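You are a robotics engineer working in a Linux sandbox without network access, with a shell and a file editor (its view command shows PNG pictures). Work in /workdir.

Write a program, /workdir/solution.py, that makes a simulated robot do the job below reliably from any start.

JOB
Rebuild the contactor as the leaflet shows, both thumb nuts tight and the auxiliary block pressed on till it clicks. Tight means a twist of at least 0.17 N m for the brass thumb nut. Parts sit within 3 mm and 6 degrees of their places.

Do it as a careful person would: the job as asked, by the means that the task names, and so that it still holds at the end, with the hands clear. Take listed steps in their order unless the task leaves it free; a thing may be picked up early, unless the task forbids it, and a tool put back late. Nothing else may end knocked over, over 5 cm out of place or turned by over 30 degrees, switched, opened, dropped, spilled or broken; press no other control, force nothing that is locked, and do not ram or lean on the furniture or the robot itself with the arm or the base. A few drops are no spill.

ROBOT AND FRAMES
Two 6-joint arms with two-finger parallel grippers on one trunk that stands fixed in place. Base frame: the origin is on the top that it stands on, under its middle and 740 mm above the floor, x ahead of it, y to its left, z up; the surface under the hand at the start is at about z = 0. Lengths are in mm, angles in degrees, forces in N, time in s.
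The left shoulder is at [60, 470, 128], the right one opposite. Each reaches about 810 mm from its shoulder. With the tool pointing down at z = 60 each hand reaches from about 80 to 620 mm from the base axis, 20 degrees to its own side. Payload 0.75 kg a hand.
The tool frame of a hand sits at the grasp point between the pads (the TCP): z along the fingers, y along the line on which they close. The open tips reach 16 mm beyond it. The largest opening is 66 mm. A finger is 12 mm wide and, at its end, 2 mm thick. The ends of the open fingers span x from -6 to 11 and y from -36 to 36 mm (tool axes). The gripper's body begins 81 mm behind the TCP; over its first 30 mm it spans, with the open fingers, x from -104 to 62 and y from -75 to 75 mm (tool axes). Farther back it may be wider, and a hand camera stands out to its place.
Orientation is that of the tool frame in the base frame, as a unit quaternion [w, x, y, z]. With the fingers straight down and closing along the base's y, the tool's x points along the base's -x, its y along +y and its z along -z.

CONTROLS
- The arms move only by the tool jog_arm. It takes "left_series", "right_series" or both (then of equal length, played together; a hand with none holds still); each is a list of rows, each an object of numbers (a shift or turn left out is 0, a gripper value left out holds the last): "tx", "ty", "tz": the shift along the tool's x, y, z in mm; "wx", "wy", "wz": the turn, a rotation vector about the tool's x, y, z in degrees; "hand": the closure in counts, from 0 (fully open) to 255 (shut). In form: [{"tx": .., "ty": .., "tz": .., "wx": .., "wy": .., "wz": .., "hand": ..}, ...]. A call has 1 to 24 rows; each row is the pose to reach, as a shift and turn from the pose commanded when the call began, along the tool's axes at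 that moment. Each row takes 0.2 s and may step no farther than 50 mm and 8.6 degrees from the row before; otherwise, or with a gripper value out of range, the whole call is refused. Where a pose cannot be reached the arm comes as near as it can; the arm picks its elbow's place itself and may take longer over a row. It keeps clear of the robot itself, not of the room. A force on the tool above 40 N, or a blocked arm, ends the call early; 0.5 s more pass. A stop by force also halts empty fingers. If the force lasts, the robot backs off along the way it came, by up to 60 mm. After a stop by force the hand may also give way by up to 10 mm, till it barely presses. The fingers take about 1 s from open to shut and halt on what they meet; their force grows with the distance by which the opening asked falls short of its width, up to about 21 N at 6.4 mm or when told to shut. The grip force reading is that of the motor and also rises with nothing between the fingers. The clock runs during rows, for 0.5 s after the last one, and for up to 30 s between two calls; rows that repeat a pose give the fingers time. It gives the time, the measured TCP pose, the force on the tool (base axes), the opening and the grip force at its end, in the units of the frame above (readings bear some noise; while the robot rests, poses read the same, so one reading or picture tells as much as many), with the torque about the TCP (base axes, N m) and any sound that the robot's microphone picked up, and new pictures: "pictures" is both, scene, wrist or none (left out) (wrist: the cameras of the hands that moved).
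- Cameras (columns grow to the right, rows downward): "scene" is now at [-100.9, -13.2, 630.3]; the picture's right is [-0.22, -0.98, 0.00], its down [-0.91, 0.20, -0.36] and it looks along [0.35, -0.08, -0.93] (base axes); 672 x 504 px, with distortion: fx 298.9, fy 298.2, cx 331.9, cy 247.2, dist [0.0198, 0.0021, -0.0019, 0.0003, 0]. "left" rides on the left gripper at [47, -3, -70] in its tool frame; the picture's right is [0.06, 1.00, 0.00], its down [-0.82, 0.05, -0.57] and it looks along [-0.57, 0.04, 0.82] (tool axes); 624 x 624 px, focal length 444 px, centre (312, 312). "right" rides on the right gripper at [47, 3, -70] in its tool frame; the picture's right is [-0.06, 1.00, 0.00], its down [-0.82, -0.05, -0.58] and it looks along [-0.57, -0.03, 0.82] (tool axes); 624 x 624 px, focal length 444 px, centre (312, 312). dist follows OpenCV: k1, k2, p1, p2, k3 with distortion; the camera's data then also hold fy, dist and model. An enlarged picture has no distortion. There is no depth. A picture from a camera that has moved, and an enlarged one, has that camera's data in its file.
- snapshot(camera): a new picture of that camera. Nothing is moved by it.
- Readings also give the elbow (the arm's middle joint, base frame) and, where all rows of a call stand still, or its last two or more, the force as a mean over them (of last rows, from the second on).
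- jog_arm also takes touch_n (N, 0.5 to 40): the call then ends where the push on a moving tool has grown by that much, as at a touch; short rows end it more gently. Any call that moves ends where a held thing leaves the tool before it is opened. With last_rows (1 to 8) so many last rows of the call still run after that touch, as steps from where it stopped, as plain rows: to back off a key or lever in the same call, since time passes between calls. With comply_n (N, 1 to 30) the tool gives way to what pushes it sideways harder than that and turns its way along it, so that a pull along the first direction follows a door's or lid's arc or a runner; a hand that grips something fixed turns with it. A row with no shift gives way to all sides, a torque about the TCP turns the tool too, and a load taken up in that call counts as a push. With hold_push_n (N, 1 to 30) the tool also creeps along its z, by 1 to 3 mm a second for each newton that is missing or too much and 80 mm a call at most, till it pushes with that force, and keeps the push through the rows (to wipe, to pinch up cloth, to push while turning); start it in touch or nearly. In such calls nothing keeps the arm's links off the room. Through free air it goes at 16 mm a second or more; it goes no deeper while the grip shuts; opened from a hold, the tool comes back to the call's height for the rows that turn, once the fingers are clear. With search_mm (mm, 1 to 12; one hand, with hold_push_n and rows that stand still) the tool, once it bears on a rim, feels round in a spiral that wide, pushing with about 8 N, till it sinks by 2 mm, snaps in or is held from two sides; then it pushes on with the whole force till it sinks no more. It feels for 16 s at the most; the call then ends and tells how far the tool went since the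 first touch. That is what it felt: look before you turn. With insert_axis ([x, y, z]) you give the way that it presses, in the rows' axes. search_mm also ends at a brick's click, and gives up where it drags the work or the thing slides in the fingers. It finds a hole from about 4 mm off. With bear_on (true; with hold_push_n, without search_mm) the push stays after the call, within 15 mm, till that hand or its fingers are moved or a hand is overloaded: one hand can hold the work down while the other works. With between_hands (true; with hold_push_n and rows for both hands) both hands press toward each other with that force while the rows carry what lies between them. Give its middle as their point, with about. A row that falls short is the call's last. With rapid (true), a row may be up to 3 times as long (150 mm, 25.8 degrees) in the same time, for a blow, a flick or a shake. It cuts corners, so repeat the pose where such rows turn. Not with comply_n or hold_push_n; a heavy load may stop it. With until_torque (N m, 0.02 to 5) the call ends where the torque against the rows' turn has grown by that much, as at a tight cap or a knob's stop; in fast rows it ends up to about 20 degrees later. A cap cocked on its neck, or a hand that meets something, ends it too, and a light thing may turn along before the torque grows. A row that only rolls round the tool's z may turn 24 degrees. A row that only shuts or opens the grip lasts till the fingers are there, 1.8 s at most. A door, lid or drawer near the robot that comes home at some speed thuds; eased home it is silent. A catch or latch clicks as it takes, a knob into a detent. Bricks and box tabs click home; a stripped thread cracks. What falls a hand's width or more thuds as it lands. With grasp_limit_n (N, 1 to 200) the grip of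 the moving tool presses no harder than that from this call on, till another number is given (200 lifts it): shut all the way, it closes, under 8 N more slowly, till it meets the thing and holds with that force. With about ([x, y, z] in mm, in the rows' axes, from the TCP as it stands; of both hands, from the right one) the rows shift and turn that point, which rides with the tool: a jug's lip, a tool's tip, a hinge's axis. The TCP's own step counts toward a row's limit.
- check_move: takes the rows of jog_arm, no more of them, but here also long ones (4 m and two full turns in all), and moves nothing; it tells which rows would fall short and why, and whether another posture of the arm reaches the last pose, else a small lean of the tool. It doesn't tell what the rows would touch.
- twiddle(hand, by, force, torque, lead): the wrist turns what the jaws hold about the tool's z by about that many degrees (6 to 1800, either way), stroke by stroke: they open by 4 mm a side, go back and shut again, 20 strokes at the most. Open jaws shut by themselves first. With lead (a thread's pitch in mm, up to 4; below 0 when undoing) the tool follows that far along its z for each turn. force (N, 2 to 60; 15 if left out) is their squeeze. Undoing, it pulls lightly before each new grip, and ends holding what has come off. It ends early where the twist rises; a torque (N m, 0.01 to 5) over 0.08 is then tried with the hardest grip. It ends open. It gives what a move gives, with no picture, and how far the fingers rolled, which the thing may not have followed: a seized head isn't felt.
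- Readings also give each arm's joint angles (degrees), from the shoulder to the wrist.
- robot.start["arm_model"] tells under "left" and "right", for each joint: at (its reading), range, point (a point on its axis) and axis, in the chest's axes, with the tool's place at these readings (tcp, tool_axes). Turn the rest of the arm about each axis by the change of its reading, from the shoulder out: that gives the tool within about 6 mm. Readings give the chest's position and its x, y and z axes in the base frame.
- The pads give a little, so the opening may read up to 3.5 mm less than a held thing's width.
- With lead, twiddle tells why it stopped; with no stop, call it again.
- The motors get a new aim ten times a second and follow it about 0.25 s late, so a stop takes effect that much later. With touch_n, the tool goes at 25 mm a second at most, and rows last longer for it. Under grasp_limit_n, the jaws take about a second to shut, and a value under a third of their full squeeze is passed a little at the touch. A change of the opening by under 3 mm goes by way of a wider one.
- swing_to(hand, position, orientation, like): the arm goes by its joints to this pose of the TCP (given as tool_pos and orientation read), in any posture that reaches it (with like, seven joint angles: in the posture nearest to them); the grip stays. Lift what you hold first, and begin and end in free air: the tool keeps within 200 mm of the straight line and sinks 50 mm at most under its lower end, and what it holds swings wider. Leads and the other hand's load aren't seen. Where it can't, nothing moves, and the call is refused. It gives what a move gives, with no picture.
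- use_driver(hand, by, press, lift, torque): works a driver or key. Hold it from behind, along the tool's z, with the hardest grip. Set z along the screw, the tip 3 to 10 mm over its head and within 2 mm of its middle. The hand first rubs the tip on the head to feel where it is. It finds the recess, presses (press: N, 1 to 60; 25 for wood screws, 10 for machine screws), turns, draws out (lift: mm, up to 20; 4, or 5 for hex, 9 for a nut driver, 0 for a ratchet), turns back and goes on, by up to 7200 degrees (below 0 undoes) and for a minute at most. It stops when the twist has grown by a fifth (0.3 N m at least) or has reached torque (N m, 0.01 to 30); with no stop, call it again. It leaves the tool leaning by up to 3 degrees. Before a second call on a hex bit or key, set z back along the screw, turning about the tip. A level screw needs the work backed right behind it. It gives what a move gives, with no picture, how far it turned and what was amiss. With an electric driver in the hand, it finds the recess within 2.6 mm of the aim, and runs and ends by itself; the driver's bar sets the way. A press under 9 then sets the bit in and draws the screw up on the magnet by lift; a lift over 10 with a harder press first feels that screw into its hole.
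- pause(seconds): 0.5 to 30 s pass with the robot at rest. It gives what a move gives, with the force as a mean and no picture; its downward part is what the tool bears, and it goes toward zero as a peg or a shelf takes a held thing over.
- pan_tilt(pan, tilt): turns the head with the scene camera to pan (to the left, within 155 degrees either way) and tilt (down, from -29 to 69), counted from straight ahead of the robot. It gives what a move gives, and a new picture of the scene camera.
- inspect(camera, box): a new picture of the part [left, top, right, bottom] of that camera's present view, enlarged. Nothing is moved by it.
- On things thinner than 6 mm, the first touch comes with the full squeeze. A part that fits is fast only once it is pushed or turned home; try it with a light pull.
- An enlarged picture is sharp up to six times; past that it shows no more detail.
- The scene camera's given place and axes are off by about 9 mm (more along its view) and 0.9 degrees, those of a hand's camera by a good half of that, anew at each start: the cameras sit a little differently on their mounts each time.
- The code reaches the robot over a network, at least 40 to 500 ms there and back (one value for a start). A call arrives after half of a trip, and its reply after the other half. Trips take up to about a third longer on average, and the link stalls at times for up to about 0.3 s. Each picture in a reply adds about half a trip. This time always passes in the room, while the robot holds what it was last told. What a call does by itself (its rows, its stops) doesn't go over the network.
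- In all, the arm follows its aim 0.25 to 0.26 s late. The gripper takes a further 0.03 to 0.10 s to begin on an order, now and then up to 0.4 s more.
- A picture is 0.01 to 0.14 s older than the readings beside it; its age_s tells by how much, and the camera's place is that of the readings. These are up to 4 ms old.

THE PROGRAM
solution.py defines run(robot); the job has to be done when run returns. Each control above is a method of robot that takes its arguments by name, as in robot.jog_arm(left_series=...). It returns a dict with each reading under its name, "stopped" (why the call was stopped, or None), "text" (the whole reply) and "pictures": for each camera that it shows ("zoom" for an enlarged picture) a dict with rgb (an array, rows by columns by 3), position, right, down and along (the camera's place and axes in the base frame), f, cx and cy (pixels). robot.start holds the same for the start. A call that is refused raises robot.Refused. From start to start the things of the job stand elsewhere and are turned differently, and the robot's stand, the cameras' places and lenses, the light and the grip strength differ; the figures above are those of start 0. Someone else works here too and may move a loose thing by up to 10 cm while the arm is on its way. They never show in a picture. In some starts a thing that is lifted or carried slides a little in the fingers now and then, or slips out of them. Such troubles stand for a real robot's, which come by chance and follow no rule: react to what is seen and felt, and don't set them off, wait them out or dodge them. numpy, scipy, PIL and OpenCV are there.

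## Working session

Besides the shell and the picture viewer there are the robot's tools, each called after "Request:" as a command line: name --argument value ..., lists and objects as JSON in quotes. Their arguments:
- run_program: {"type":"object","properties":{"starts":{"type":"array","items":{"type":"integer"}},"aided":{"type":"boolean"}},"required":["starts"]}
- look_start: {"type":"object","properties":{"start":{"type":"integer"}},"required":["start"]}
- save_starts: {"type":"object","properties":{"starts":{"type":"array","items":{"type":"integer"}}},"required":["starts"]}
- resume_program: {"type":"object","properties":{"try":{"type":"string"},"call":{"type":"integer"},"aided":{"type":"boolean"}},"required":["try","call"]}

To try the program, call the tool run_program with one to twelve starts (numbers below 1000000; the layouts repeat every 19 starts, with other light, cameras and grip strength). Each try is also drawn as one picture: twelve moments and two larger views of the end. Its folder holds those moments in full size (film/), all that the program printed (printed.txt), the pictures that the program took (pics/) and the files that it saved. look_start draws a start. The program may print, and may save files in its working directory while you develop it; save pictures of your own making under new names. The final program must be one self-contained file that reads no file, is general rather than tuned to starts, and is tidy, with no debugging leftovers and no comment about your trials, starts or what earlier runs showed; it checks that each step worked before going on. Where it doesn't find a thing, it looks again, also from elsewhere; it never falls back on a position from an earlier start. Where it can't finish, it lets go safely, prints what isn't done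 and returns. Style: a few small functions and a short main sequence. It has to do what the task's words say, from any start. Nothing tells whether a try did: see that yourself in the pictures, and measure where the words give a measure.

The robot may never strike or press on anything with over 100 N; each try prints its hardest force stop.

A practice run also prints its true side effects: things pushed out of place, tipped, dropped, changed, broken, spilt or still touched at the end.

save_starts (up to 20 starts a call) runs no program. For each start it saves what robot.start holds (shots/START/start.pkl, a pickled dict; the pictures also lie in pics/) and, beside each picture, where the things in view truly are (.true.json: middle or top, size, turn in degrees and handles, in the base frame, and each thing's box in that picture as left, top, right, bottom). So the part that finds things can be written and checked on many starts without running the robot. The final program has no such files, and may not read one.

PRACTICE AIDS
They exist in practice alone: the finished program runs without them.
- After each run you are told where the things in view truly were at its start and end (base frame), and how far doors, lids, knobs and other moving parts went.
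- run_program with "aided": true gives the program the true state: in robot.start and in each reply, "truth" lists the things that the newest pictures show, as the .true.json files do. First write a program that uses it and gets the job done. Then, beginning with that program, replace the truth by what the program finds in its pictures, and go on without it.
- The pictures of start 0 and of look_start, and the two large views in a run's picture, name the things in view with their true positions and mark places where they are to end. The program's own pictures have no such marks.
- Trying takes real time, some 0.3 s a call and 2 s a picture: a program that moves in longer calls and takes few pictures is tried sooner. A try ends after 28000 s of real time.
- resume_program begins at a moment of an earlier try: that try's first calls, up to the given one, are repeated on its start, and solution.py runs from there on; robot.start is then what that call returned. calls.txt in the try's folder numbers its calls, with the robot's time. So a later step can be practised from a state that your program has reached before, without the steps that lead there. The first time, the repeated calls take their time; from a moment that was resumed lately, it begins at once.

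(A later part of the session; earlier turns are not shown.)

```bash
cd /workdir; cat dev/p1_solid.py dev/p2_parts.py dev/p3_vision.py
```

```text
# ---------------------------------------------------------------- shapes, made of convex solids

PAINT = dict(unknown=(128, 128, 128), mat=(105, 150, 115), wood=(215, 185, 130), black=(28, 27, 25),
             plate=(160, 158, 150), steel=(140, 138, 128), iron=(135, 135, 128), copper=(185, 100, 45),
             silver=(215, 212, 205), beige=(160, 155, 128), tape=(140, 105, 25), brass=(185, 140, 50),
             red=(170, 45, 40), brown=(135, 88, 68), grey=(175, 175, 165), white=(195, 190, 175),
             blue=(70, 100, 180), hole=(45, 38, 28), finger=(28, 28, 25), veil=(28, 28, 25))
PAINT_NO = {name: k for k, name in enumerate(PAINT)}
DARK = [PAINT_NO["black"], PAINT_NO["finger"]]
CHROMA = np.float32([1, 1.5, 1.5])


def lab(rgb):
    return cv2.cvtColor(np.asarray(rgb, np.float32) / 255, cv2.COLOR_RGB2Lab) * CHROMA


PAINT_LAB = lab([list(PAINT.values())])[0]


def loft(low, high, paint, traced=True):
    """A convex solid between two anticlockwise rings; only traced solids give edges to look for."""
    return np.array(low, float), np.array(high, float), PAINT_NO[paint], traced


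def prism(ring, z, paint, traced=True):
    return loft(*[np.c_[ring, np.full(len(ring), height)] for height in z], paint, traced)


def rounded(size, corner):
    signs, angles = ((1, 1), (-1, 1), (-1, -1), (1, -1)), (0, 30, 60, 90) if corner else (0,)
    turns = [(sign, np.radians(90 * k + t)) for k, sign in enumerate(signs) for t in angles]
    return np.array([(np.array(size) / 2 - corner) * sign + corner * np.array([np.cos(t), np.sin(t)])
                     for sign, t in turns])


def box(size, z, paint, at=(0, 0), corner=0, traced=True):
    return prism(rounded(size, corner) + at, z, paint, traced)


def disc(width, z, paint, at=(0, 0), sides=16, traced=True):
    t = np.arange(sides) * 2 * np.pi / sides
    return prism(at + np.c_[np.cos(t), np.sin(t)] * width / (1 + np.cos(np.pi / sides)), z, paint, traced)


def frame(size, window, z, paint, corner=0, traced=True):
    """A box with a rectangular window through it."""
    (a, _), (c, d), ring = size, window, rounded(size, corner)
    side = np.vstack([ring[:len(ring) // 2], [(-a / 2, d / 2), (a / 2, d / 2)]])
    return ([prism(s * side, z, paint, traced) for s in (-1, 1)]
            + [box(((a - c) / 2, d), z, paint, (s * (a + c) / 4, 0), traced=traced) for s in (-1, 1)])


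def pairs(x, y=0):
    return sorted({(a * x, b * y) for a in (-1, 1) for b in (-1, 1)})


class Shape:
    """Corners, face planes and edges of a list of solids."""

    def __init__(self, solids):
        corners, planes, edges, paints, self.spans = [], [], [], [], []
        v = f = 0
        for low, high, paint, traced in solids:
            n = len(low)
            i, j = np.arange(n), (np.arange(n) + 1) % n
            normals = np.vstack([unit(np.cross(low[j] - low, high - low)), [0, 0, -1], [0, 0, 1]])
            planes.append(np.c_[normals, (normals * np.vstack([low, low[:1], high[:1]])).sum(1)])
            corners.append(np.vstack([low, high]))
            paints += [paint] * (n + 2)
            if traced:
                edges += [np.c_[v + i, v + j, f + i, np.full(n, f + n)],
                          np.c_[v + n + i, v + n + j, f + i, np.full(n, f + n + 1)],
                          np.c_[v + j, v + n + j, f + i, f + j]]
            self.spans.append((v, f, f + n + 2))
            v, f = v + 2 * n, f + n + 2
        self.corners, self.planes = np.vstack(corners), np.vstack(planes)
        self.edges, self.paints = np.vstack(edges), np.array(paints)
        self.sharp = (self.planes[self.edges[:, 2], :3] * self.planes[self.edges[:, 3], :3]).sum(1) < 0.7
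        self.low, self.high = self.corners.min(0), self.corners.max(0)
        self.middle = (self.low + self.high) / 2


# ---------------------------------------------------------------- the contactor's parts
# Each has its foot at z = 0 and its x along the contactor's length.

STUDS, POSTS = (-46, 46), (-22, 0, 22)


def base_solids():
    solids = [box((158.7, 118.9), (0, 7.3), "plate", corner=2), box((135.7, 55.6), (7.3, 7.5), "black", corner=2),
              box((110.2, 59.6), (7.3, 13), "black", corner=1)]
    solids += [disc(6.6, (7.3, 7.8), "steel", at) for at in pairs(69, 49)]
    solids += [disc(5.9, (7.5, 11.5), "silver", at) for at in pairs(62, 20)]
    solids += [box((18.7, 55.4), (13, 53.5), "black", at) for at in pairs(46.5)]
    solids += [box((14.4, 55.4), (53.5, 69.9), "black", at) for at in pairs(48.6)]
    solids += [box((4.3, 22), (53.5, 69.9), "black", at) for at in pairs(39.3, 16.7)]
    return solids + [disc(4.95, (69.9, 113), "steel", (x, 0)) for x in STUDS]


def core_solids():
    solids = [box((65.8, 17.9), (0, 12), "iron"), box((13.9, 17.9), (12, 36), "iron")]
    solids += [box((8.9, 17.9), (12, 36), "iron", at) for at in pairs(28.45)]
    return solids + [box((2.4, 17.92), (35.5, 36.02), "copper", at) for at in pairs(28.45)]


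def coil_solids():
    flange, window, lining = (45.05, 48.05), (15.25, 19.2), (17.2, 21.2)
    return (frame(flange, window, (0, 1.2), "beige", 2.5) + frame(flange, window, (20.5, 21.7), "beige", 2.5)
            + frame((42.7, 46), lining, (1.2, 20.5), "tape", 5) + frame(lining, window, (1.2, 20.5), "beige")
            + [disc(4.8, (21.7, 22.9), "brass", (15 * s, 18 * s)) for s in (-1, 1)])


def armature_solids():
    solids = [box((66, 17.75), (0, 9.5), "iron"), box((67.9, 22), (9.5, 15.75), "red", corner=0.8)]
    solids += [box((7, 9.9), (0.9, 15.3), "red", at) for at in pairs(37.45)]
    solids += [box((8.9, 12.9), (15.75, 32.25), "red", (x, 0)) for x in POSTS]
    return solids + [box((3.95, 7.9), (32.25, 41.3), "red", (x, 0)) for x in POSTS]


def deck_solids():
    solids = frame((111, 55.6), (55.2, 15.2), (0, 9.85), "brown", 2)
    solids += [disc(5.9, (9, 9.87), "hole", (x, 0)) for x in STUDS]
    for x, side in [(x, side) for x in POSTS for side in (-1, 1)]:
        solids += [box((7.85, 7.85), (9.85, 11.8), "copper", (x, 13.55 * side)),
                   disc(5.6, (11.8, 11.95), "silver", (x, 13.55 * side)),
                   disc(4.7, (9.85, 12.2), "silver", (x, 24.9 * side))]
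    return solids


def bridge_solids():
    return (frame((10.75, 33.85), (5.05, 9.15), (0, 8.7), "copper", 1.2)
            + [disc(6.3, (8.7, 8.8), "silver", at) for at in pairs(0, 12.55)])


def hood_solids():
    solids = [box((112, 43), (0, 21.25), "grey", corner=1.5)] + frame((28.6, 20.4), (24.5, 15.1), (21.25, 27.7), "grey")
    solids += [disc(6, (20, 21.27), "hole", (x, 0)) for x in STUDS]
    return solids + [box((1.5, 43.04), (4.5, 21.1), "hole", (x + k, 0)) for x in POSTS for k in (-4, 0, 4)]


def nut_solids():
    return [disc(23.4, (4.5, 14.5), "brass", sides=32), disc(14, (0, 4.5), "brass", traced=False),
            disc(5.4, (13.5, 14.52), "hole")]


def block_solids():
    return ([box((31.5, 41.4), (6.6, 24.75), "white", corner=1), box((31.5, 15.75), (24.75, 31.3), "black", corner=1),
             box((7, 7), (30, 31.4), "blue"), box((21, 13), (0, 6.6), "white", traced=False)]
            + [disc(5.2, (24.75, 26.35), "steel", at) for at in pairs(7.9, 14.4)])


def finger_shape(opening, paint="veil"):
    def ring(side, back, front, thickness, z):
        near, far = sorted((side * opening / 2, side * (opening / 2 + thickness)))
        return [(front, far, z), (back, far, z), (back, near, z), (front, near, z)]
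    blades = [loft(ring(s, -12.9, 24.7, 19.7, -50), ring(s, -1.9, 8.3, 1.2, 16), paint) for s in (-1, 1)]
    return Shape(blades + [box((44, 60), (-62, -41), "veil", at, traced=False) for at in
                           ((5, -opening / 2 - 44), (5, opening / 2 + 44))])


SHAPES = dict(base=Shape(base_solids()), core=Shape(core_solids()), coil=Shape(coil_solids()),
              armature=Shape(armature_solids()), deck=Shape(deck_solids()), bridge=Shape(bridge_solids()),
              hood=Shape(hood_solids()), nut=Shape(nut_solids()), block=Shape(block_solids()),
              board=Shape([box((198.7, 228.9), (0, 10), "wood", corner=1.5)]))

# ---------------------------------------------------------------- fitting shapes to pictures


class View:
    """A picture. Its bodies are pairs of a shape and its pose in the camera's frame."""

    def __init__(self, picture):
        self.rgb = np.asarray(picture["rgb"])
        self.f = float(picture["f"])
        self.centre = np.array([picture["cx"], picture["cy"]]) - 0.5
        self.lens = np.vstack([np.c_[self.f * np.eye(2), self.centre], (0, 0, 1)])
        self.size = np.array(self.rgb.shape[1::-1])
        self.lab = cv2.GaussianBlur(lab(self.rgb), (0, 0), 0.7)
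        self.slope_maps = {}
        self.told = np.eye(4)
        u, _, vt = np.linalg.svd(np.c_[picture["right"], picture["down"], picture["along"]])
        self.told[:3, :3], self.told[:3, 3] = u @ vt, picture["position"]

    def pixels(self, points):
        return self.centre + self.f * points[..., :2] / np.maximum(points[..., 2:], 1)

    def rays(self, pixels):
        return np.c_[(pixels - self.centre) / self.f, np.ones(len(pixels))]

    def inside(self, pixels, margin=3):
        return ((pixels > margin) & (pixels < self.size - 1 - margin)).all(-1)

    def cast(self, pixels, bodies):
        """Depth, paint and face normal of what the bodies show at these pixels."""
        rays = self.rays(pixels)
        depth, paint, normal = np.full(len(rays), 1e6), np.zeros(len(rays), int), np.zeros((len(rays), 3))
        for shape, T in bodies:
            corners = carry(T, shape.corners)
            spots, firsts = self.pixels(corners), [span[0] for span in shape.spans]
            lows, highs = np.minimum.reduceat(spots, firsts), np.maximum.reduceat(spots, firsts)
            near = np.flatnonzero(((pixels >= lows.min(0)) & (pixels <= highs.max(0))).all(1))
            if not len(near) or corners[:, 2].max() < 1:
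                continue
            normals = shape.planes[:, :3] @ T[:3, :3].T
            offsets = shape.planes[:, 3] + normals @ T[:3, 3]
            x, y = pixels[near].T
            for (_, a, b), low, high in zip(shape.spans, lows, highs):
                k = near[(x >= low[0]) & (x <= high[0]) & (y >= low[1]) & (y <= high[1])]
                if len(k):
                    slope = rays[k] @ normals[a:b].T + 1e-12
                    t = offsets[a:b] / slope
                    entry = np.where(slope < 0, t, -1e9)
                    t_in, face = entry.max(1), a + entry.argmax(1)
                    hit = (t_in <= np.where(slope > 0, t, 1e9).min(1)) & (t_in > 1) & (t_in < depth[k] + 1e-3)
                    k, face = k[hit], face[hit]
                    depth[k], paint[k], normal[k] = t_in[hit], shape.paints[face], normals[face]
        return depth, paint, normal

    def colours(self, pixels):
        flat = pixels.reshape(len(pixels), -1, 2).astype(np.float32)
        out = cv2.remap(self.lab, flat, None, cv2.INTER_LINEAR, borderMode=cv2.BORDER_REPLICATE)
        return out.reshape(pixels.shape[:-1] + (3,))

    def slopes(self, shrink, pad):
        """Colour slopes (3 along x, 3 along y) of the shrunk picture, levelled to a length under 1."""
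        if shrink not in self.slope_maps:
            small = cv2.GaussianBlur(self.lab, (0, 0), 0.6 * shrink)[::shrink, ::shrink]
            g = np.dstack([cv2.Sobel(small, cv2.CV_32F, 1 - k, k, scale=0.25) for k in (0, 1)])
            self.slope_maps[shrink] = g / np.sqrt((g * g).sum(-1, keepdims=True) + 60)
        return np.pad(self.slope_maps[shrink], ((pad, pad), (pad, pad), (0, 0)))


class Outline:
    """Points on the edges of some bodies that should show in a view, and the colour step at each.

    The bodies are given in a frame of their own, which lies at T in the camera's frame."""

    def __init__(self, view, bodies, T, others=(), step=5.0):
        found = [self.edge_points(view, shape, at, T, step) for shape, at in bodies]
        self.points, self.tangents = (np.vstack([part[k] for part in found]) for k in (0, 1))
        self.source = np.vstack([np.c_[np.full(len(part[2]), k), part[2]] for k, part in enumerate(found)])
        spots, across, points = self.project(view, T)
        probes = np.vstack([spots, spots - 1.5 * across, spots + 1.5 * across])
        depth, paint, normal = view.cast(probes, [(s, T @ at) for s, at in bodies] + list(others))
        depth, paint, normal = depth.reshape(3, -1), paint.reshape(3, -1), normal.reshape(3, -1, 3)
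        z = points[:, 2]
        change = PAINT_LAB[paint[2]] - PAINT_LAB[paint[1]]
        crease = (normal[1] * normal[2]).sum(1) < 0.7
        keep = (depth[0] > z - 0.4) & (depth[1:].min(0) > z * 0.97) & ((paint[1] != paint[2]) | crease)
        keep &= ~np.isin(paint[1:], DARK).all(0) & (paint != PAINT_NO["veil"]).all(0)
        signed = (paint[1:].min(0) > 0) & (norm(change) > 22)
        self.change = (unit(change) * signed[:, None])[keep]
        self.weight = np.where(paint[1] == paint[2], 0.5, 1.0)[keep]
        self.points, self.tangents, self.source = self.points[keep], self.tangents[keep], self.source[keep]

    @staticmethod
    def edge_points(view, shape, at, T, step):
        eye = inv(T @ at)[:3, 3]
        facing = (shape.planes[:, :3] @ eye > shape.planes[:, 3])[shape.edges[:, 2:]].sum(1)
        edges = shape.edges[(facing == 1) | ((facing == 2) & shape.sharp)]
        a, b = (carry(at, shape.corners[edges[:, k]]) for k in (0, 1))
        ends = carry(T, a), carry(T, b)
        length = np.minimum(norm(view.pixels(ends[0]) - view.pixels(ends[1])), 1500) + 1e-6
        length[(ends[0][:, 2] < 5) | (ends[1][:, 2] < 5)] = 1e-6
        total = np.cumsum(length)
        along = np.arange(step / 2, total[-1], step)
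        k = np.searchsorted(total, along)
        t = 1 - (total[k] - along) / length[k]
        points = a[k] + t[:, None] * (b - a)[k]
        keep = view.inside(view.pixels(carry(T, points)))
        return points[keep], unit(b - a)[k][keep], np.c_[edges[k, :2], t][keep]

    def project(self, view, T):
        points = carry(T, self.points)
        spots = view.pixels(points)
        along = unit(view.pixels(carry(T, self.points + 0.1 * self.tangents)) - spots)
        return spots, along[:, ::-1] * (1, -1), points

    def strength(self, steps):
        """How well colour steps (points, samples, 3) agree with the steps expected."""
        size = norm(steps)
        ahead = np.maximum((steps * self.change[:, None]).sum(-1), 0)
        return np.where(self.change.any(1)[:, None], np.maximum(ahead, 0.25 * size), size)

    def match(self, view, T, reach):
        """The place of the best edge across each point, within reach pixels, and its weight."""
        spots, across, _ = self.project(view, T)
        offsets = np.arange(-reach - 1.5, reach + 1.6, 0.5)
        line = spots[:, None] + offsets[:, None] * across[:, None]
        side = (across[:, ::-1] * (1, -1))[:, None]
        profile = sum(view.colours(line + k * side) for k in (-1.5, 0, 1.5)) / 3
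        score = self.strength(profile[:, 4:] - profile[:, :-4])
        left, mid, right, offsets = score[:, :-2], score[:, 1:-1], score[:, 2:], offsets[3:-3]
        merit = np.where((mid >= left) & (mid > right), np.sqrt(mid), 0) * np.exp(-0.7 * (offsets / reach) ** 2)
        rows, best = np.arange(len(spots)), merit.argmax(1)
        l, m, r = left[rows, best], mid[rows, best], right[rows, best]
        offset = offsets[best] + np.clip(0.25 * (r - l) / np.maximum(2 * m - l - r, 1e-6), -0.25, 0.25)
        weight = np.clip((m - 2) / 8, 0, 1) * (merit[rows, best] > 0) * view.inside(spots) * self.weight
        return spots + offset[:, None] * across, across, weight

    def slide(self, view, T, reach, shrink, count=2):
        """The best few shifts of the whole outline in the picture, as (score, shift)."""
        spots, across, _ = self.project(view, T)
        k = np.flatnonzero(view.inside(spots))
        k = k[::len(k) // 300 + 1]
        if len(k) < 8:
            return []
        pad = int(reach / shrink) + 1
        cells = np.lib.stride_tricks.sliding_window_view(view.slopes(shrink, pad + 1), (2 * pad + 1,) * 2, (0, 1))
        x, y = np.round(spots[k] / shrink).astype(int).T + 1
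        cells, across = cells[y, x].reshape(len(k), 2, 3, -1), across[k].astype(np.float32)
        steps = cells[:, 0] * across[:, :1, None] + cells[:, 1] * across[:, 1:, None]
        power = (steps * steps).sum(1)
        ahead = np.maximum(np.einsum("nc,ncs->ns", self.change[k].astype(np.float32), steps), 0)
        agree = np.where(self.change[k].any(1)[:, None], 1.3 * ahead * np.sqrt(power), power - 0.25)
        score = (self.weight[k] @ agree / self.weight[k].sum()).reshape(2 * pad + 1, -1)
        y, x = np.nonzero(score >= cv2.dilate(score, np.ones((5, 5))))
        return [(score[y[i], x[i]], (np.array([x[i], y[i]]) - pad) * shrink) for i in np.argsort(-score[y, x])[:count]]

    def quality(self, view, T):
        """The share of the outline that lies on an edge in the picture."""
        if len(self.points) < 8:
            return 0.0
        found, _, weight = self.match(view, T, 2.5)
        miss = norm(found - self.project(view, T)[0])
        return float((weight * np.exp(-(miss / 1.2) ** 2)).sum() / self.weight.sum())


def spread(sigma):
    return np.diag(np.square(sigma)).astype(float) if np.ndim(sigma) == 1 else sigma


def image_motion(view, T, points, across):
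    """How far the points move across the picture for each mm and degree that their frame moves."""
    seen = carry(T, points)
    pull = np.c_[across, -(across * seen[:, :2]).sum(1) / seen[:, 2]] * view.f / seen[:, 2:] @ T[:3, :3]
    return np.c_[pull, np.radians(np.cross(points, pull))]


def refine(view, outline, T, prior, sigma, reaches):
    """Pulls an outline onto the picture's edges. sigma tells, along the outline's own axes, how far
    it may be from the prior pose. Gives the pose and its covariance."""
    hessian = stiffness = np.linalg.inv(spread(sigma))
    for reach in reaches if len(outline.points) >= 8 else ():
        found, across, weight = outline.match(view, T, reach)
        for _ in range(3):
            miss = ((found - view.pixels(carry(T, outline.points))) * across).sum(1)
            jac = image_motion(view, T, outline.points, across)
            w = 0.5 * weight / (1 + (miss / (0.3 * reach)) ** 2) ** 2 / (0.25 * reach) ** 2
            hessian = jac.T @ (jac * w[:, None]) + stiffness
            move = np.linalg.solve(hessian, jac.T @ (w * miss) - stiffness @ six(inv(prior) @ T))
            T = T @ pose(move[:3], move[3:])
    return T, np.linalg.inv(hessian)


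def locate(view, bodies, prior, sigma, others=(), starts=None, keep=3):
    """Finds the bodies near a prior pose in the camera's frame: (pose, covariance, quality)."""
    sigma, trials, outline = spread(sigma), [], None
    for T in [prior] if starts is None else starts:
        outline = Outline(view, bodies, T, others)
        if len(outline.points) < 8:
            continue
        middle = np.tile(outline.points.mean(0), (2, 1))
        jac = image_motion(view, T, middle, np.eye(2))
        blur = jac @ sigma @ jac.T + np.eye(2)
        reach = min(2.5 * np.sqrt(blur.diagonal().max()) + 3, 90)
        shrink = int(np.clip(round(reach / 14), 1, 4))
        for score, shift in outline.slide(view, T, reach, shrink):
            goal, moved = view.pixels(carry(T, middle[0])) + shift, T
            for _ in range(2):
                move = sigma @ jac.T @ np.linalg.solve(blur, goal - view.pixels(carry(moved, middle[0])))
                moved = moved @ pose(move[:3], move[3:])
            trials.append((score, moved, T, shrink))
    best = (prior, sigma, 0.0)
    for _, T, start, shrink in sorted(trials, key=lambda trial: -trial[0])[:keep]:
        T, _ = refine(view, Outline(view, bodies, T, others), T, start, sigma, (2 + 2.5 * shrink, 2 + 1.5 * shrink, 3.5))
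        outline = Outline(view, bodies, T, others, 3.5)
        T, cov = refine(view, outline, T, start, sigma, (3.5, 2.5, 2))
        quality = outline.quality(view, T)
        if quality > best[2]:
            best = (T, cov, quality)
    return best
```

```bash
cd /workdir; cat dev/p5_scene.py dev/hooks.py dev/main_dev.py dev/show.sh; cat mont.py
```

```text
# ---------------------------------------------------------------- searching the table

MAST = Shape([disc(100, (0, 40), "grey", sides=48), box((200, 80), (40, 41), "veil", (-110, 0), traced=False),
              disc(300, (-1, 0), "mat", traced=False)])
TABLE = [(x, y, 5) for x in (-10, 130, 270) for y in range(-350, 351, 140)]


def overview(robot, pan):
    """The table as seen straight down from the head, pieced together from enlarged pictures.
    The foot of the head's mast, at the origin, shows where the camera truly is."""
    robot.pan_tilt(pan=pan, tilt=68)
    tiles = [View(robot.inspect(camera="scene", box=[left, top, left + 184, top + 138])["pictures"]["zoom"])
             for top in (128, 262) for left in (64, 244, 424)]
    eye = pose(tiles[0].told[:3, 3], (0, 0, -90)) @ DOWN
    picture = dict(rgb=np.zeros((680, 1360, 3), np.uint8), f=900, cx=680, cy=660,
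                   position=eye[:3, 3], right=eye[:3, 0], down=eye[:3, 1], along=eye[:3, 2])
    lens = View(picture).lens
    for tile in tiles:
        warp = lens @ eye[:3, :3].T @ tile.told[:3, :3] @ np.linalg.inv(tile.lens)
        cv2.warpPerspective(cv2.GaussianBlur(tile.rgb, (0, 0), 0.5), warp, (1360, 680), picture["rgb"],
                            cv2.INTER_LINEAR, cv2.BORDER_TRANSPARENT)
    view = View(picture)
    starts = [inv(raised(eye, z)) for z in (-24, -12, 0, 12, 24)]
    T, _, quality = locate(view, [(MAST, np.eye(4))], inv(eye), [12, 12, 12, 0.01, 0.01, 0.01], starts=starts)
    view.eye = inv(T) if quality > 0.5 else eye
    return view


def tint_match(view, bodies):
    """1 where the picture has the mean tint of the bodies' paints, and less the more it differs."""
    spots = view.pixels(np.vstack([carry(T, shape.corners) for shape, T in bodies]))
    grid = np.stack(np.meshgrid(*np.linspace(spots.min(0), spots.max(0), 30).T), -1).reshape(-1, 2)
    paint = view.cast(grid, bodies)[1]
    seen, due = (tints[paint > 0, 1:].mean(0) for tints in (view.colours(grid), PAINT_LAB[paint]))
    return min(1, ((20 + 0.3 * norm(due)) / norm(seen - due)) ** 2)


def distinct(hits, count):
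    """The best few of some (score, pose, ...), without those that lie near a better one."""
    kept = []
    for hit in sorted(hits, key=lambda hit: -hit[0]):
        if len(kept) < count and all(norm(hit[1][:2, 3] - other[1][:2, 3]) > 15 for other in kept):
            kept.append(hit)
    return kept


def search(view, bodies, places, turns):
    """Where some bodies show that stand on the level around these places: (score, pose), best first."""
    size, hits, found = norm(bodies[0][0].high - bodies[0][0].low), [], []
    for T in [inv(view.eye) @ pose(place, (0, 0, turn)) for place in places for turn in turns]:
        scale = view.f / T[2, 3]
        outline = Outline(view, bodies, T, step=scale * (2 + size / 18))
        hits += [(score, shifted(T, (*shift / scale, 0))) for score, shift in outline.slide(view, T, 104, 3 + (size > 60))]
    for _, T in distinct(hits, 6):
        starts = [T @ pose(turn=(0, 0, turn)) for turn in (0, -6, 6, -12, 12, 84, 90, 96)[:len(turns)]]
        T, _, quality = locate(view, bodies, T, [6, 6, 6, 0.7, 0.7, 5], starts=starts)
        if quality > 0.3:
            found.append((quality * tint_match(view, [(shape, T @ at) for shape, at in bodies]), level(view.eye @ T)))
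    return distinct(found, 6)

# ======================= development hooks
import pickle as _pk, os as _os, time as _time, sys as _sys
np.set_printoptions(suppress=True,linewidth=200,precision=2)
_N=[0]; _LOG=[]; _PIC=[0]
def note(label,*a):
    print('%4d'%_N[0],label,*[six(x) if getattr(x,'shape',None)==(4,4) else (round(x,2) if isinstance(x,float) else x) for x in a])
class _Spy:
    def __init__(s,r): s._r=r; s.start=r.start; s.Refused=r.Refused
    def __getattr__(s,n):
        f=getattr(s._r,n)
        def g(**kw):
            r=f(**kw); _N[0]+=1
            _LOG.append((n,kw,{k:v for k,v in r.items() if k not in('pictures','truth')}))
            if r.get('stopped'): note('STOPPED',n,r['stopped'])
            for l in r['text'].split('\n'):
                if not any(l.startswith(w) for w in ('taken','time','left_','right_','chest','head pan','left joints','right joints','stops so','stopped')) and n not in('inspect','pan_tilt'): note('TEXT',l[:400])
            return r
        return g
_locate=locate
_KIND={id(s):k for k,s in SHAPES.items()}
def locate(view,bodies,prior,sigma,others=(),starts=None,keep=3):
    t0=_time.process_time()
    T,cov,q=_locate(view,bodies,prior,sigma,others,starts,keep)
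    name=_KIND.get(id(bodies[0][0]),'fingers')
    if _SAVE:
        _os.makedirs('fits',exist_ok=True); _PIC[0]+=1
        if not hasattr(view,'_im'): view._im=cv2.resize((255*(view.rgb/255.)**.75).astype(np.uint8),None,fx=1.5,fy=1.5,interpolation=cv2.INTER_CUBIC); view._k=0; view._n=_N[0]
        ol=Outline(view,bodies,T,others,4)
        if len(ol.points):
            for p in (ol.project(view,T)[0]+.5)*1.5-.5: cv2.circle(view._im,(int(p[0]*16),int(p[1]*16)),12,[(0,255,255),(255,0,255),(255,255,0)][view._k%3],-1,cv2.LINE_AA,4)
        cv2.putText(view._im,'%d %s %.2f'%(view._n,name,q),(5,20+22*view._k),0,.7,(255,255,0),2); view._k+=1
        cv2.imwrite('fits/%04d%s.jpg'%(view._n,'' if _N[0] else '_%d'%_PIC[0]),view._im[...,::-1])
        _pk.dump(dict(n=view._n,name=name,bodies=[(_KIND.get(id(s)),a) for s,a in bodies],prior=prior,sigma=sigma,others=[(_KIND.get(id(s)) or s.corners,a) for s,a in others],starts=starts,T=T,q=q),open('fits/%04d_%d.pkl'%(view._n,view._k),'wb'))
    note('   fit',name,q,inv(prior)@T,'sd',np.sqrt(cov.diagonal()),'%.1fs'%(_time.process_time()-t0))
    return T,cov,q
_SAVE=True
def _truth_parts(truth):
    out=[]
    for t in truth:
        for key,kind in (('base','base'),('core','core'),('coil','coil'),('armature','armature'),('deck','deck'),('hood','hood'),('bridge','bridge'),('nut','nut'),('auxiliary','block')):
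            if key in t['name']: out.append(Part(kind,pose(t['centre'][:2]+[t['foot_top_z'][0]],(0,0,t['yaw']))))
    return out
class _P(_pk.Pickler):
    def persistent_id(s,o):
        if isinstance(o,_Spy): return 'robot'
        if isinstance(o,Shape) and id(o) in _KIND: return 'shape '+_KIND[id(o)]
        if isinstance(o,type) and o.__name__ in ('Job','Arm','Head','Part','View','Shape'): return 'class '+o.__name__
def _checkpoint(job,label):
    job._n=_N[0]; _P(open('cp_%04d.pkl'%_N[0],'wb')).dump(job); note('CHECKPOINT',label)
def _restore(robot,path):
    class U(_pk.Unpickler):
        def persistent_load(s,k): return robot if k=='robot' else SHAPES[k[6:]] if k[0]=='s' else globals()[k[6:]]
    job=U(open(path,'rb')).load(); _N[0]=job._n
    return job
def _compare(job,arm,seat):
    view=job.head.zoom(seat[:3,3],250); part=arm.held; part.pose=arm.pose@arm.load
    T,_,q=find(view,[job.base]+job.fitted,[1,1,.1,.02,.02,.5],[part]); view.eye=job.base.pose@inv(T); view.doubt*=.01
    T,_,q=find(view,[part],[1,1,.2,.2,.2,.5],[job.base]+job.fitted)
    note('COMPARE arm',inv(seat)@part.pose,'head',inv(seat)@view.eye@T)
def _tr(robot,label,*keys):
    r=robot.snapshot(camera='scene')
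    note(label,'TRUE',' | '.join('%s %d %d foot %d tilt %d yaw %d'%(t['name'].split()[-1],*t['centre'][:2],t['foot_top_z'][0],t['tilt'],t['yaw']) for t in r.get('truth',[]) if any(k in t['name'] for k in keys)))
def run(robot):
    robot=_Spy(robot)
    try:
        if RESUME: job=_restore(robot,RESUME)
        else:
            job=Job(robot)
            for arm in job.arms:
                T=arm.pose; T[0,3]=220; T[2,3]=max(T[2,3],240); arm.move(T)
            job.survey([k for k,_ in STEPS])
            for arm in job.arms: job.get_bearings(arm)
            _checkpoint(job,'bearings')
        for kind,along in STEPS[len(job.built)-1:UPTO]:
            note('=====',kind,'%.0f'%_time.process_time())
            try: part=job.fit(kind,along)
            except Lost as e:
                note('TROUBLE',str(e)); job.survey([kind]); part=job.fit(kind,along)
            if kind=='nut': job.tighten(part)
            _checkpoint(job,kind)
    except Trouble as e:
        note('TROUBLE',str(e))
    finally:
        _pk.dump(_LOG,open('log.pkl','wb'))
        print(' '*2500)
#!/bin/bash
# show.sh [run prefix] [from pattern]
cd /workdir; R=$(ls -d runs/${1}* | tail -n 1); echo $R; sed -n "/${2:-.}/,\$p" $R/printed.txt | grep -v -E "${3:-sink}|^ *$" | sed -E 's/ sd \[.*//; s/ +/ /g' | cut -c1-220
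import sys
from PIL import Image, ImageDraw
def mont(files,out,cols=3,size=None):
    ims=[Image.open(f).convert('RGB') for f in files]
    if size: ims=[i.resize((size,int(size*i.height/i.width)),Image.LANCZOS) for i in ims]
    w=max(i.width for i in ims);h=max(i.height for i in ims)
    W=Image.new('RGB',(w*cols,h*((len(ims)+cols-1)//cols)))
    for k,im in enumerate(ims):
        ImageDraw.Draw(im).text((3,3),files[k].split('/')[-1],fill=(255,255,0))
        W.paste(im,(w*(k%cols),h*(k//cols)))
    W.save(out)
if __name__=='__main__':
    mont(sys.argv[4:],sys.argv[1],int(sys.argv[2]),int(sys.argv[3]) or None)
```

View /workdir/start0/pics/000_scene.png

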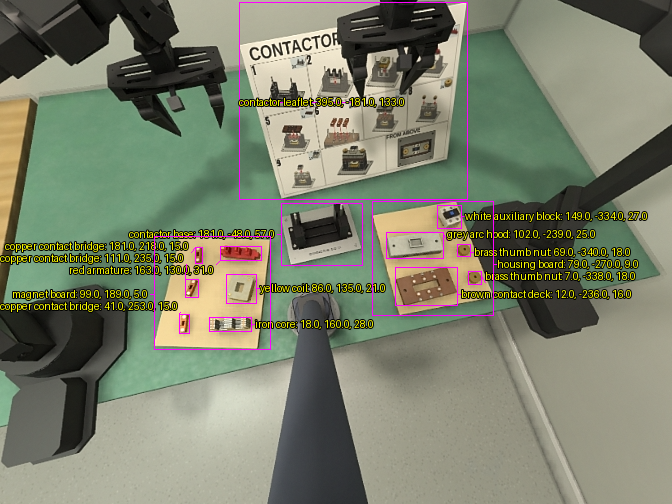

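```bash
cd /workdir; grep -E "=====|CHECKPOINT|TROUBLE" runs/024_start4/printed.txt; tail -n 3 runs/024_start4/calls.txt | cut -c1-200; ls -la --time-style=full-iso runs/024_start4 runs/024_start3 | head -40; dev/show.sh 024_start4 "===== bridge" "sink"
```

```text
  25 CHECKPOINT bearings
  25 ===== core 63
 105 CHECKPOINT core
 105 ===== coil 66
 191 CHECKPOINT coil
 191 ===== armature 70
 267 CHECKPOINT armature
 267 ===== deck 73
 328 CHECKPOINT deck
 328 ===== bridge 77
 351 TROUBLE the bridge left the fingers
349 537.3 s jog_arm
350 538.4 s jog_arm
351 541.5 s jog_arm
runs/024_start3:
total 1560
drwxr-xr-x  5 agent agent    4096 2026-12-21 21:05:27.081133532 +0000 .
drwxr-xr-x 39 agent agent    4096 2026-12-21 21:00:51.093126983 +0000 ..
-rw-r--r--  1 agent agent    1795 1970-01-01 00:00:00.000000000 +0000 calls.txt
-rw-r--r--  1 agent agent    9159 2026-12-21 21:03:16.383470271 +0000 cp_0025.pkl
drwxr-xr-x  2 agent agent    4096 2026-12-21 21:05:27.061133532 +0000 film
-rw-r--r--  1 agent agent 1286114 1970-01-01 00:00:00.000000000 +0000 film.png
drwxr-xr-x  2 agent agent    4096 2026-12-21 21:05:03.937198846 +0000 fits
-rw-r--r--  1 agent agent  195732 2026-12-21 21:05:03.941746593 +0000 log.pkl
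drwxr-xr-x  2 agent agent    4096 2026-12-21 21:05:03.704511621 +0000 pics
-rw-r--r--  1 agent agent   16410 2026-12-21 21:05:03.941746593 +0000 printed.txt
-rw-r--r--  1 agent agent   56494 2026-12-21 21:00:50.410084861 +0000 solution.py

runs/024_start4:
total 2088
drwxr-xr-x  5 agent agent    4096 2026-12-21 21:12:37.665143749 +0000 .
drwxr-xr-x 39 agent agent    4096 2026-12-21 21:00:51.093126983 +0000 ..
-rw-r--r--  1 agent agent    6877 1970-01-01 00:00:00.000000000 +0000 calls.txt
-rw-r--r--  1 agent agent    9156 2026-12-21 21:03:16.471750831 +0000 cp_0025.pkl
-rw-r--r--  1 agent agent    9329 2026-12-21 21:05:33.785133691 +0000 cp_0105.pkl
-rw-r--r--  1 agent agent    9329 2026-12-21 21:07:55.039478185 +0000 cp_0191.pkl
-rw-r--r--  1 agent agent    9330 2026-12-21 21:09:53.783338339 +0000 cp_0267.pkl
-rw-r--r--  1 agent agent    9499 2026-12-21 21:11:38.306709259 +0000 cp_0328.pkl
drwxr-xr-x  2 agent agent    4096 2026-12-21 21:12:37.597143748 +0000 film
-rw-r--r--  1 agent agent 1221313 1970-01-01 00:00:00.000000000 +0000 film.png
drwxr-xr-x  2 agent agent    4096 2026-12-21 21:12:10.843012598 +0000 fits
-rw-r--r--  1 agent agent  721612 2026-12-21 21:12:14.106596741 +0000 log.pkl
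drwxr-xr-x  2 agent agent    4096 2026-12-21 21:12:10.631018224 +0000 pics
-rw-r--r--  1 agent agent   35443 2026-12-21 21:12:14.106596741 +0000 printed.txt
-rw-r--r--  1 agent agent   56494 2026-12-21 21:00:51.101638153 +0000 solution.py
runs/024_start4
 328 ===== bridge 77
 328 lean [0. 0. 0. 0. 0. 0.]
 330 fit bridge 0.85 [-0.93 -7.61 3.23 -0. -0.04 0.1 ]
 336 fit bridge 0.83 [-0.1 -0.16 0.27 -0.07 0.18 0.08]
 346 grip [-0.71 0.52 0.55 -0.13 -0.21 -0.13]
 350 fit bridge 0.77 [-0.62 -0.16 -1.02 -0.31 1.32 -0.16]
 350 fit bridge 0.77 [-0.56 -0.33 -0.9 -1.58 1.11 0.35]
 350 held 33.0 [-0.97 0.04 1.52 -0.44 -1.53 0.03]
 351 STOPPED jog_arm stopped in row 8 (right hand): the held thing left the tool; the commanded pose is now the measured one
 351 TROUBLE the bridge left the fingers
```

```bash
cd /workdir; for d in runs/023_start*; do echo $d $(stat -c %y $d/solution.py | cut -c12-19) $(stat -c %y $d/tiles.pkl | cut -c12-19) $(stat -c %y $d/film | cut -c12-19); done; ls runs | tr '\n' ' '; df -h /workdir | tail -n 1; free -m; du -sh runs
```

```text
runs/023_start0 20:22:28 20:23:05 20:23:14
runs/023_start1 20:22:28 20:23:01 20:23:10
runs/023_start10 20:22:28 20:23:02 20:23:12
runs/023_start11 20:22:49 20:23:25 20:23:33
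runs/023_start12 20:22:49 20:23:23 20:23:31
runs/023_start15 20:22:48 20:23:24 20:23:33
runs/023_start18 20:22:26 20:23:01 20:23:12
runs/023_start2 20:23:11 20:23:39 20:23:47
runs/023_start4 20:22:50 20:23:25 20:23:32
runs/023_start6 20:23:11 20:23:37 20:23:45
002_start3 003_start3 004_start1 004_start3 004_start9 005_start3 006_start1 006_start9 007_start1 008_start1 009_start1 009_start9 010_start1 011_start3 012_start3 013_start3 014_start3 015_start3 016_start3 017_start3 018_start3 019_start3 020_start3 021_start3 022_start3 023_start0 023_start1 023_start10 023_start11 023_start12 023_start15 023_start18 023_start2 023_start4 023_start6 024_start3 024_start4 /dev/vda        252G  2.7G   79G   4% /
               total        used        free      shared  buff/cache   available
Mem:            3987         244        3838          13          54        3742
Swap:              0           0           0
1.2G	runs
```

```bash
cd /workdir; dev/show.sh 024_start4 "===== core" "XXXX" | head -120
```

```text
runs/024_start4
 25 ===== core 63
 25 lean [0. 0. 0. 0. 0. 0.]
 27 fit core 0.74 [-2.74 3.42 -1.72 -0.14 0.47 0.5 ]
 33 fit core 0.67 [ 0.61 0.58 0.03 -0.05 0.15 0.11]
 35 sink [ 1.3 -0.95 -24.84 -0.08 0.49 0.26] 0 [ 0.1 -0.3 1.5] False
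 36 sink [ 0.35 -1.89 -22.09 0.4 0.26 0.05] 0 [-0.1 0. 1.2] False
 37 sink [ -0.56 -0.19 -20.15 -0.15 -0.01 -0.02] 0 [1. 0.4 1. ] False
 38 sink [ -0.12 -0.84 -18.01 0.07 0.22 -0.01] 0 [-0.7 -0.7 1.3] False
 39 sink [ -0.15 -0.36 -15.64 0.3 0.33 0.01] 0 [0.6 0.3 2. ] False
 40 sink [ -1.1 0.37 -13.85 0. -0.17 0.05] 0 [1.7 0.8 1.2] False
 41 sink [ -0.22 -0.26 -12.23 -0.09 -0.3 -0.04] 0 [-0.1 0.5 2.1] False
 42 sink [ -0.31 0.56 -10.56 -0.32 -0.21 -0.01] 0 [0.4 0.6 2.3] False
 43 sink [ 0.12 0.15 -8.2 0.03 -0.09 0. ] 0 [0.7 0. 1.7] False
 44 sink [ 0.22 -0.41 -6.82 -0.1 0.01 0.02] 0.63 [-0.1 0.5 1.8] False
 45 sink [ 0.27 -0.05 -4.94 0.03 -0. 0.03] 0 [ 0.2 -0.2 2.3] False
 46 sink [ 0.52 0.14 -3.54 -0.07 -0.02 0.05] 0 [1.3 0.4 1.1] False
 47 sink [ 0.76 -0.47 -1.38 0.27 0.1 -0.16] 0 [-0.7 -0.6 1.4] False
 48 sink [ 0.79 0.45 -0.21 0.15 0.2 -0.04] 0 [ 0.5 -0.2 1. ] False
 48 grip [-0.79 -0.45 0.21 -0.15 -0.2 0.04]
 52 fit core 0.72 [ 0.03 -0.04 -0.03 0.08 0.13 -0.12]
 52 fit core 0.72 [ 0.03 -0.04 -0.03 0.08 0.13 -0.12]
 52 held 13.6 [-0.87 0.01 0.24 -0.02 -0.12 0.16]
 56 fit core 0.69 [-0.03 0.02 -0. 0.07 0.08 0.04]
 56 fit core 0.69 [-0.02 0.01 -0.01 0.07 0.07 0.04]
 56 fit base 0.81 [-1.73 -1.29 -0.05 -0.23 0.56 -0.18]
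 56 chi 3.38
 57 sink [ 0.25 3.79 -89.64 -0.43 0.03 -0.07] 0 [0.4 0.6 0.2] False
 58 sink [ 0.67 2.2 -81.61 0.03 0.15 -0.1 ] 0 [-0.2 1.5 0.1] False
 59 sink [ 0.2 0.62 -76.81 0.26 0.04 -0.04] 0 [ 1.1 2. -1. ] False
 60 sink [ 0.25 0.84 -71.88 0.16 -0.09 0.03] 0 [ 0.7 2.7 -0.5] False
 61 sink [ 0.54 0.07 -66.58 0.16 -0.1 -0.02] 0 [0.1 2. 0.1] False
 62 sink [ 0.7 0.34 -63.7 -0.08 0. -0.09] 2.12 [ 0.9 1.4 -0.7] False
 63 sink [ 0.91 -0.7 -60.22 0.04 -0. -0.16] 0 [-0.2 1.5 -0.4] False
 64 sink [ 0.95 0.26 -57.3 -0.19 -0.01 -0.12] 2.08 [1.3 1.1 0.3] False
 65 sink [ 1.02 0.02 -54.3 -0.3 -0.03 -0.19] 0 [-1. 1.3 0.9] False
 66 sink [ 1.17 0.56 -49.9 -0.3 -0.04 -0.14] 0 [-0.9 1.6 -1. ] False
 67 sink [ 0.96 0.29 -44.33 0.16 -0.03 -0.1 ] 0 [-0.2 0.1 -0.1] False
 68 sink [ 0.93 -0.27 -39.44 0.16 -0.05 -0.16] 0 [-0.4 1.4 0.2] False
 69 sink [ 0.46 0.57 -34.64 0.17 -0.06 0. ] 0 [-0.5 0.4 -0.5] False
 70 sink [ 0.34 -0.6 -30.05 0.05 -0.08 -0.05] 0 [ 0.6 0.3 -0.2] False
 71 sink [ 0.27 -0.27 -24.36 0.06 -0.1 0.01] 0 [0.2 0.7 0.8] False
 72 sink [ -0. 0.69 -19.98 -0.06 0. 0.06] 0 [-0.1 0.4 0.2] False
 73 sink [ -0.34 -0.07 -15.49 -0.06 -0.01 -0. ] 0 [ 0. 1. -0.4] False
 74 sink [ -0. 0.17 -10.9 -0.06 -0.03 0.05] 0 [ 0.2 0.8 -1.1] False
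 75 sink [ 0.07 -0.26 -8.2 -0.06 -0.04 -0.04] 0 [-0.1 0.8 0.6] False
 76 sink [-0.05 -0.3 -5.71 0.06 -0.04 -0.02] 0 [-0.3 1.2 -1.3] False
 77 sink [-0.16 -0.62 -4.22 0.06 -0.05 0. ] 0 [-0.1 1.1 -0.9] False
 78 sink [-0.38 -0.12 -1.76 0.17 0.07 0.01] 0 [ 0.2 -0.4 -1.1] False
 79 sink [-0.31 0.27 -1.15 0.05 0.06 0.02] 0.89 [-0.1 1.2 -0.4] False
 80 sink [-0.33 0.25 -0.24 -0.06 0.05 0.04] 1.49 [ 0. 1.2 -0.2] False
 81 fit core 0.56 [-0.03 0. -0.01 -0.46 0.14 -0.06]
 81 fit core 0.57 [-0.03 0. -0.01 -0.46 0.12 -0.06]
 81 fit base 0.72 [-0.22 2.08 -0.17 -0.03 0.07 0.24]
 81 chi 5.58
 82 sink [-0.31 -0.43 -3.95 0.14 0. 0.31] 0 [-0.9 0.4 -0.7] True
 83 sink [-0.63 -0.43 -2.58 0.13 0.12 0.33] 0 [-0.2 1.3 -0.8] False
 84 sink [-0.68 0.06 -0.67 0.11 0.12 -0.12] 0 [-0.4 0.8 -0.4] False
 85 sink [-0.53 -0.07 0.83 0.01 0.1 0.02] 0 [-1.1 0.8 -0.5] False
 86 sink [-0.41 -0.6 -2.4 0.35 0.1 -0.06] 0 [-0.3 -0.7 0.4] False
 87 sink [-0.06 -0.02 -0.9 0.36 0.1 -0.05] 0 [-0.1 0.2 0.4] False
 88 sink [-0.07 -0.17 2.81 0.13 0.07 -0.12] 0 [0. 3.2 3.6] False
 89 sink [ 0.07 -0.15 -3.28 0.01 0.06 -0.11] -1.41 [-1.5 -2.7 6.7] False
 90 sink [ 0.07 -0.15 -3.28 0.02 0.06 0. ] 0.09 [ 0.2 -2.6 9.4] False
 91 sink [ 0.17 -0.06 -3.18 0.02 0.06 0. ] 1.49 [-0.2 -0.6 12. ] False
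 92 sink [ 0.25 0.14 -3.17 -0.1 0.06 0.01] 2.98 [-1.2 -2.1 14.8] False
 93 sink [ 0.24 0.34 -3.17 -0.1 0.06 0.01] 4.48 [-0.6 -2.4 15.2] False
 94 sink [ 0.41 0.42 -2.84 -0.2 -0.07 0.02] 4.67 [-0.9 -2.9 15.9] False
 95 sink [ 0.4 0.62 -2.83 -0.2 -0.07 0.01] 5.0 [-0.6 -3.5 16.1] False
 96 sink [ 0.39 0.62 -2.83 -0.31 -0.07 0.02] 4.99 [ 0.2 -4.2 16. ] False
 97 sink [ 0.39 0.62 -2.83 -0.31 -0.07 0.02] 5.0 [ 0.3 -3. 15.4] False
 98 fit core 0.4 [-0.04 0.06 0.2 -0.12 0.04 0.27]
 98 fit core 0.4 [-0.06 0.06 0.22 -0.12 0.08 0.25]
 98 fit base 0.93 [ 0.28 0.82 -0.15 0. 0.04 0.07]
 98 chi 2.22
 98 seen [ 0.43 -0.33 0.18 -0.2 -0.28 0.18]
 103 fit base 0.85 [-0.79 -2.34 0.35 -0.07 0.12 -0.14]
 103 chi 5.64
 103 fit core 0.64 [-0.15 -0.26 0.22 -0.1 0.41 -0.44]
 103 seated [ 0.32 -0.39 0.4 -0.3 0.13 -0.22]
 105 CHECKPOINT core
 105 ===== coil 66
 105 lean [ 2.07 0. 1.57 0. -15. 0. ]
 107 fit coil 0.83 [-0.14 -5.39 3.03 0.12 -0.4 0.24]
 113 fit coil 0.7 [ 0.06 -0.25 0.48 -0.23 -0.36 0.14]
 115 sink [ 5.35 2.53 -20.82 -0.4 -0.42 0.31] 0 [0.3 0.6 1.2] False
 116 sink [ 4.74 0.78 -18.45 0.04 -0.13 -0.26] 0 [0.3 0.3 0.8] False
 117 sink [ 4.85 0.34 -16.19 -0.01 0.27 -0.25] 0 [-0.5 0.4 0.8] False
 118 sink [ 3.97 0.27 -14.46 0.07 0.2 -0.13] 0 [-0.1 0.5 2.3] False
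 119 sink [ 3.08 0.21 -12.74 0.09 0.19 -0.19] 0 [0.9 1.2 1.4] False
 120 sink [ 3.14 0.34 -10.55 0. -0.05 -0.17] 0 [-0.2 1.9 2.4] False
 121 sink [ 2.89 0.48 -9.07 0.01 -0.05 -0.15] 0 [ 0.3 -0.3 2.2] False
 122 sink [ 1.54 0.12 -7.59 -0.09 -0.12 0.02] 0 [-0.6 0.7 2. ] False
 123 sink [ 1.04 -0.41 -5.88 -0.17 -0.21 0.03] 0 [0.2 1.4 1.1] False
 124 sink [ 0.65 -0.35 -4.33 -0.16 -0.2 0.05] 0 [1. 0.8 2.5] False
 125 sink [ 0.69 -1.16 -2.65 0.05 0.04 0.51] 0 [-0.7 0.5 1.4] False
 126 sink [ 0.8 -0.8 -1.05 0.14 -0.04 0.54] 0 [0.5 1.2 2.1] False
 127 sink [ 0.24 -0.92 0.55 0.16 -0.05 0.47] 0 [0.6 0.1 2.6] False
 127 grip [-0.24 0.92 -0.55 -0.16 0.05 -0.47]
 131 fit coil 0.68 [-0.19 -0.2 1.51 -0.45 0.75 -0.12]
 131 fit coil 0.72 [-0.2 -0.1 1.55 -0.07 1. -0.3 ]
 131 held 47.6 [ 0.3 -0.08 -2.06 -0.63 -0.7 -0.47]
 135 fit coil 0.75 [ 0.27 0.15 0.22 0.26 -0.5 -0.08]
 135 fit coil 0.75 [ 0.27 0.16 0.22 0.27 -0.5 -0.08]
 135 fit base 0.82 [ 1.28 0.94 0.27 0.29 -0.54 -0.08]
 135 chi 3.38
 136 sink [ 13.97 -0.46 -56.38 0.59 0.48 0.14] 0 [ 0.5 9.6 -0.4] False
 137 sink [ 13.44 0.89 -51.52 0.27 0.15 0.04] 0 [ 0.8 9.8 -0.3] False
 138 sink [ 12.19 1.51 -46.68 0.2 -0.09 -0.05] 0 [ 0.2 9.6 -0.4] False
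 139 sink [ 11.43 1.41 -42.12 0.19 -0.1 -0.07] 0 [ 0.9 9.5 -0.7] False
 140 sink [ 10.41 0.07 -39.75 0.26 -0.35 -0.01] 2.45 [ 1.1 7. -1.2] False
 141 sink [ 11.32 -0.48 -38.71 -0.29 -0.15 -0.25] 4.24 [ 0.5 3.8 -1.4] False
 142 sink [ 10.17 -0.99 -38.66 -0.2 -0.39 -0.23] 4.66 [0.1 6.8 1. ] False
 143 sink [ 10.24 -0.98 -38.54 -0.21 -0.39 -0.23] 4.9 [ 0.9 5.2 -0.1] False
 144 sink [ 10.34 -1.08 -38.51 -0.21 -0.39 -0.22] 5.0 [-0.4 3.9 -0.3] False
 145 sink [ 10.43 -1.08 -38.51 -0.31 -0.3 -0.08] 5.03 [0.5 3.7 0. ] False
 146 fit coil 0.69 [ 0.04 -0.2 0.19 0.05 -0.06 -0.28]
 146 fit coil 0.69 [ 0.06 -0.19 0.21 0.03 -0.1 -0.27]
 146 fit base 0.82 [ 0.07 0.27 -0.07 0. -0.05 -0.03]
 146 chi 0.21
```

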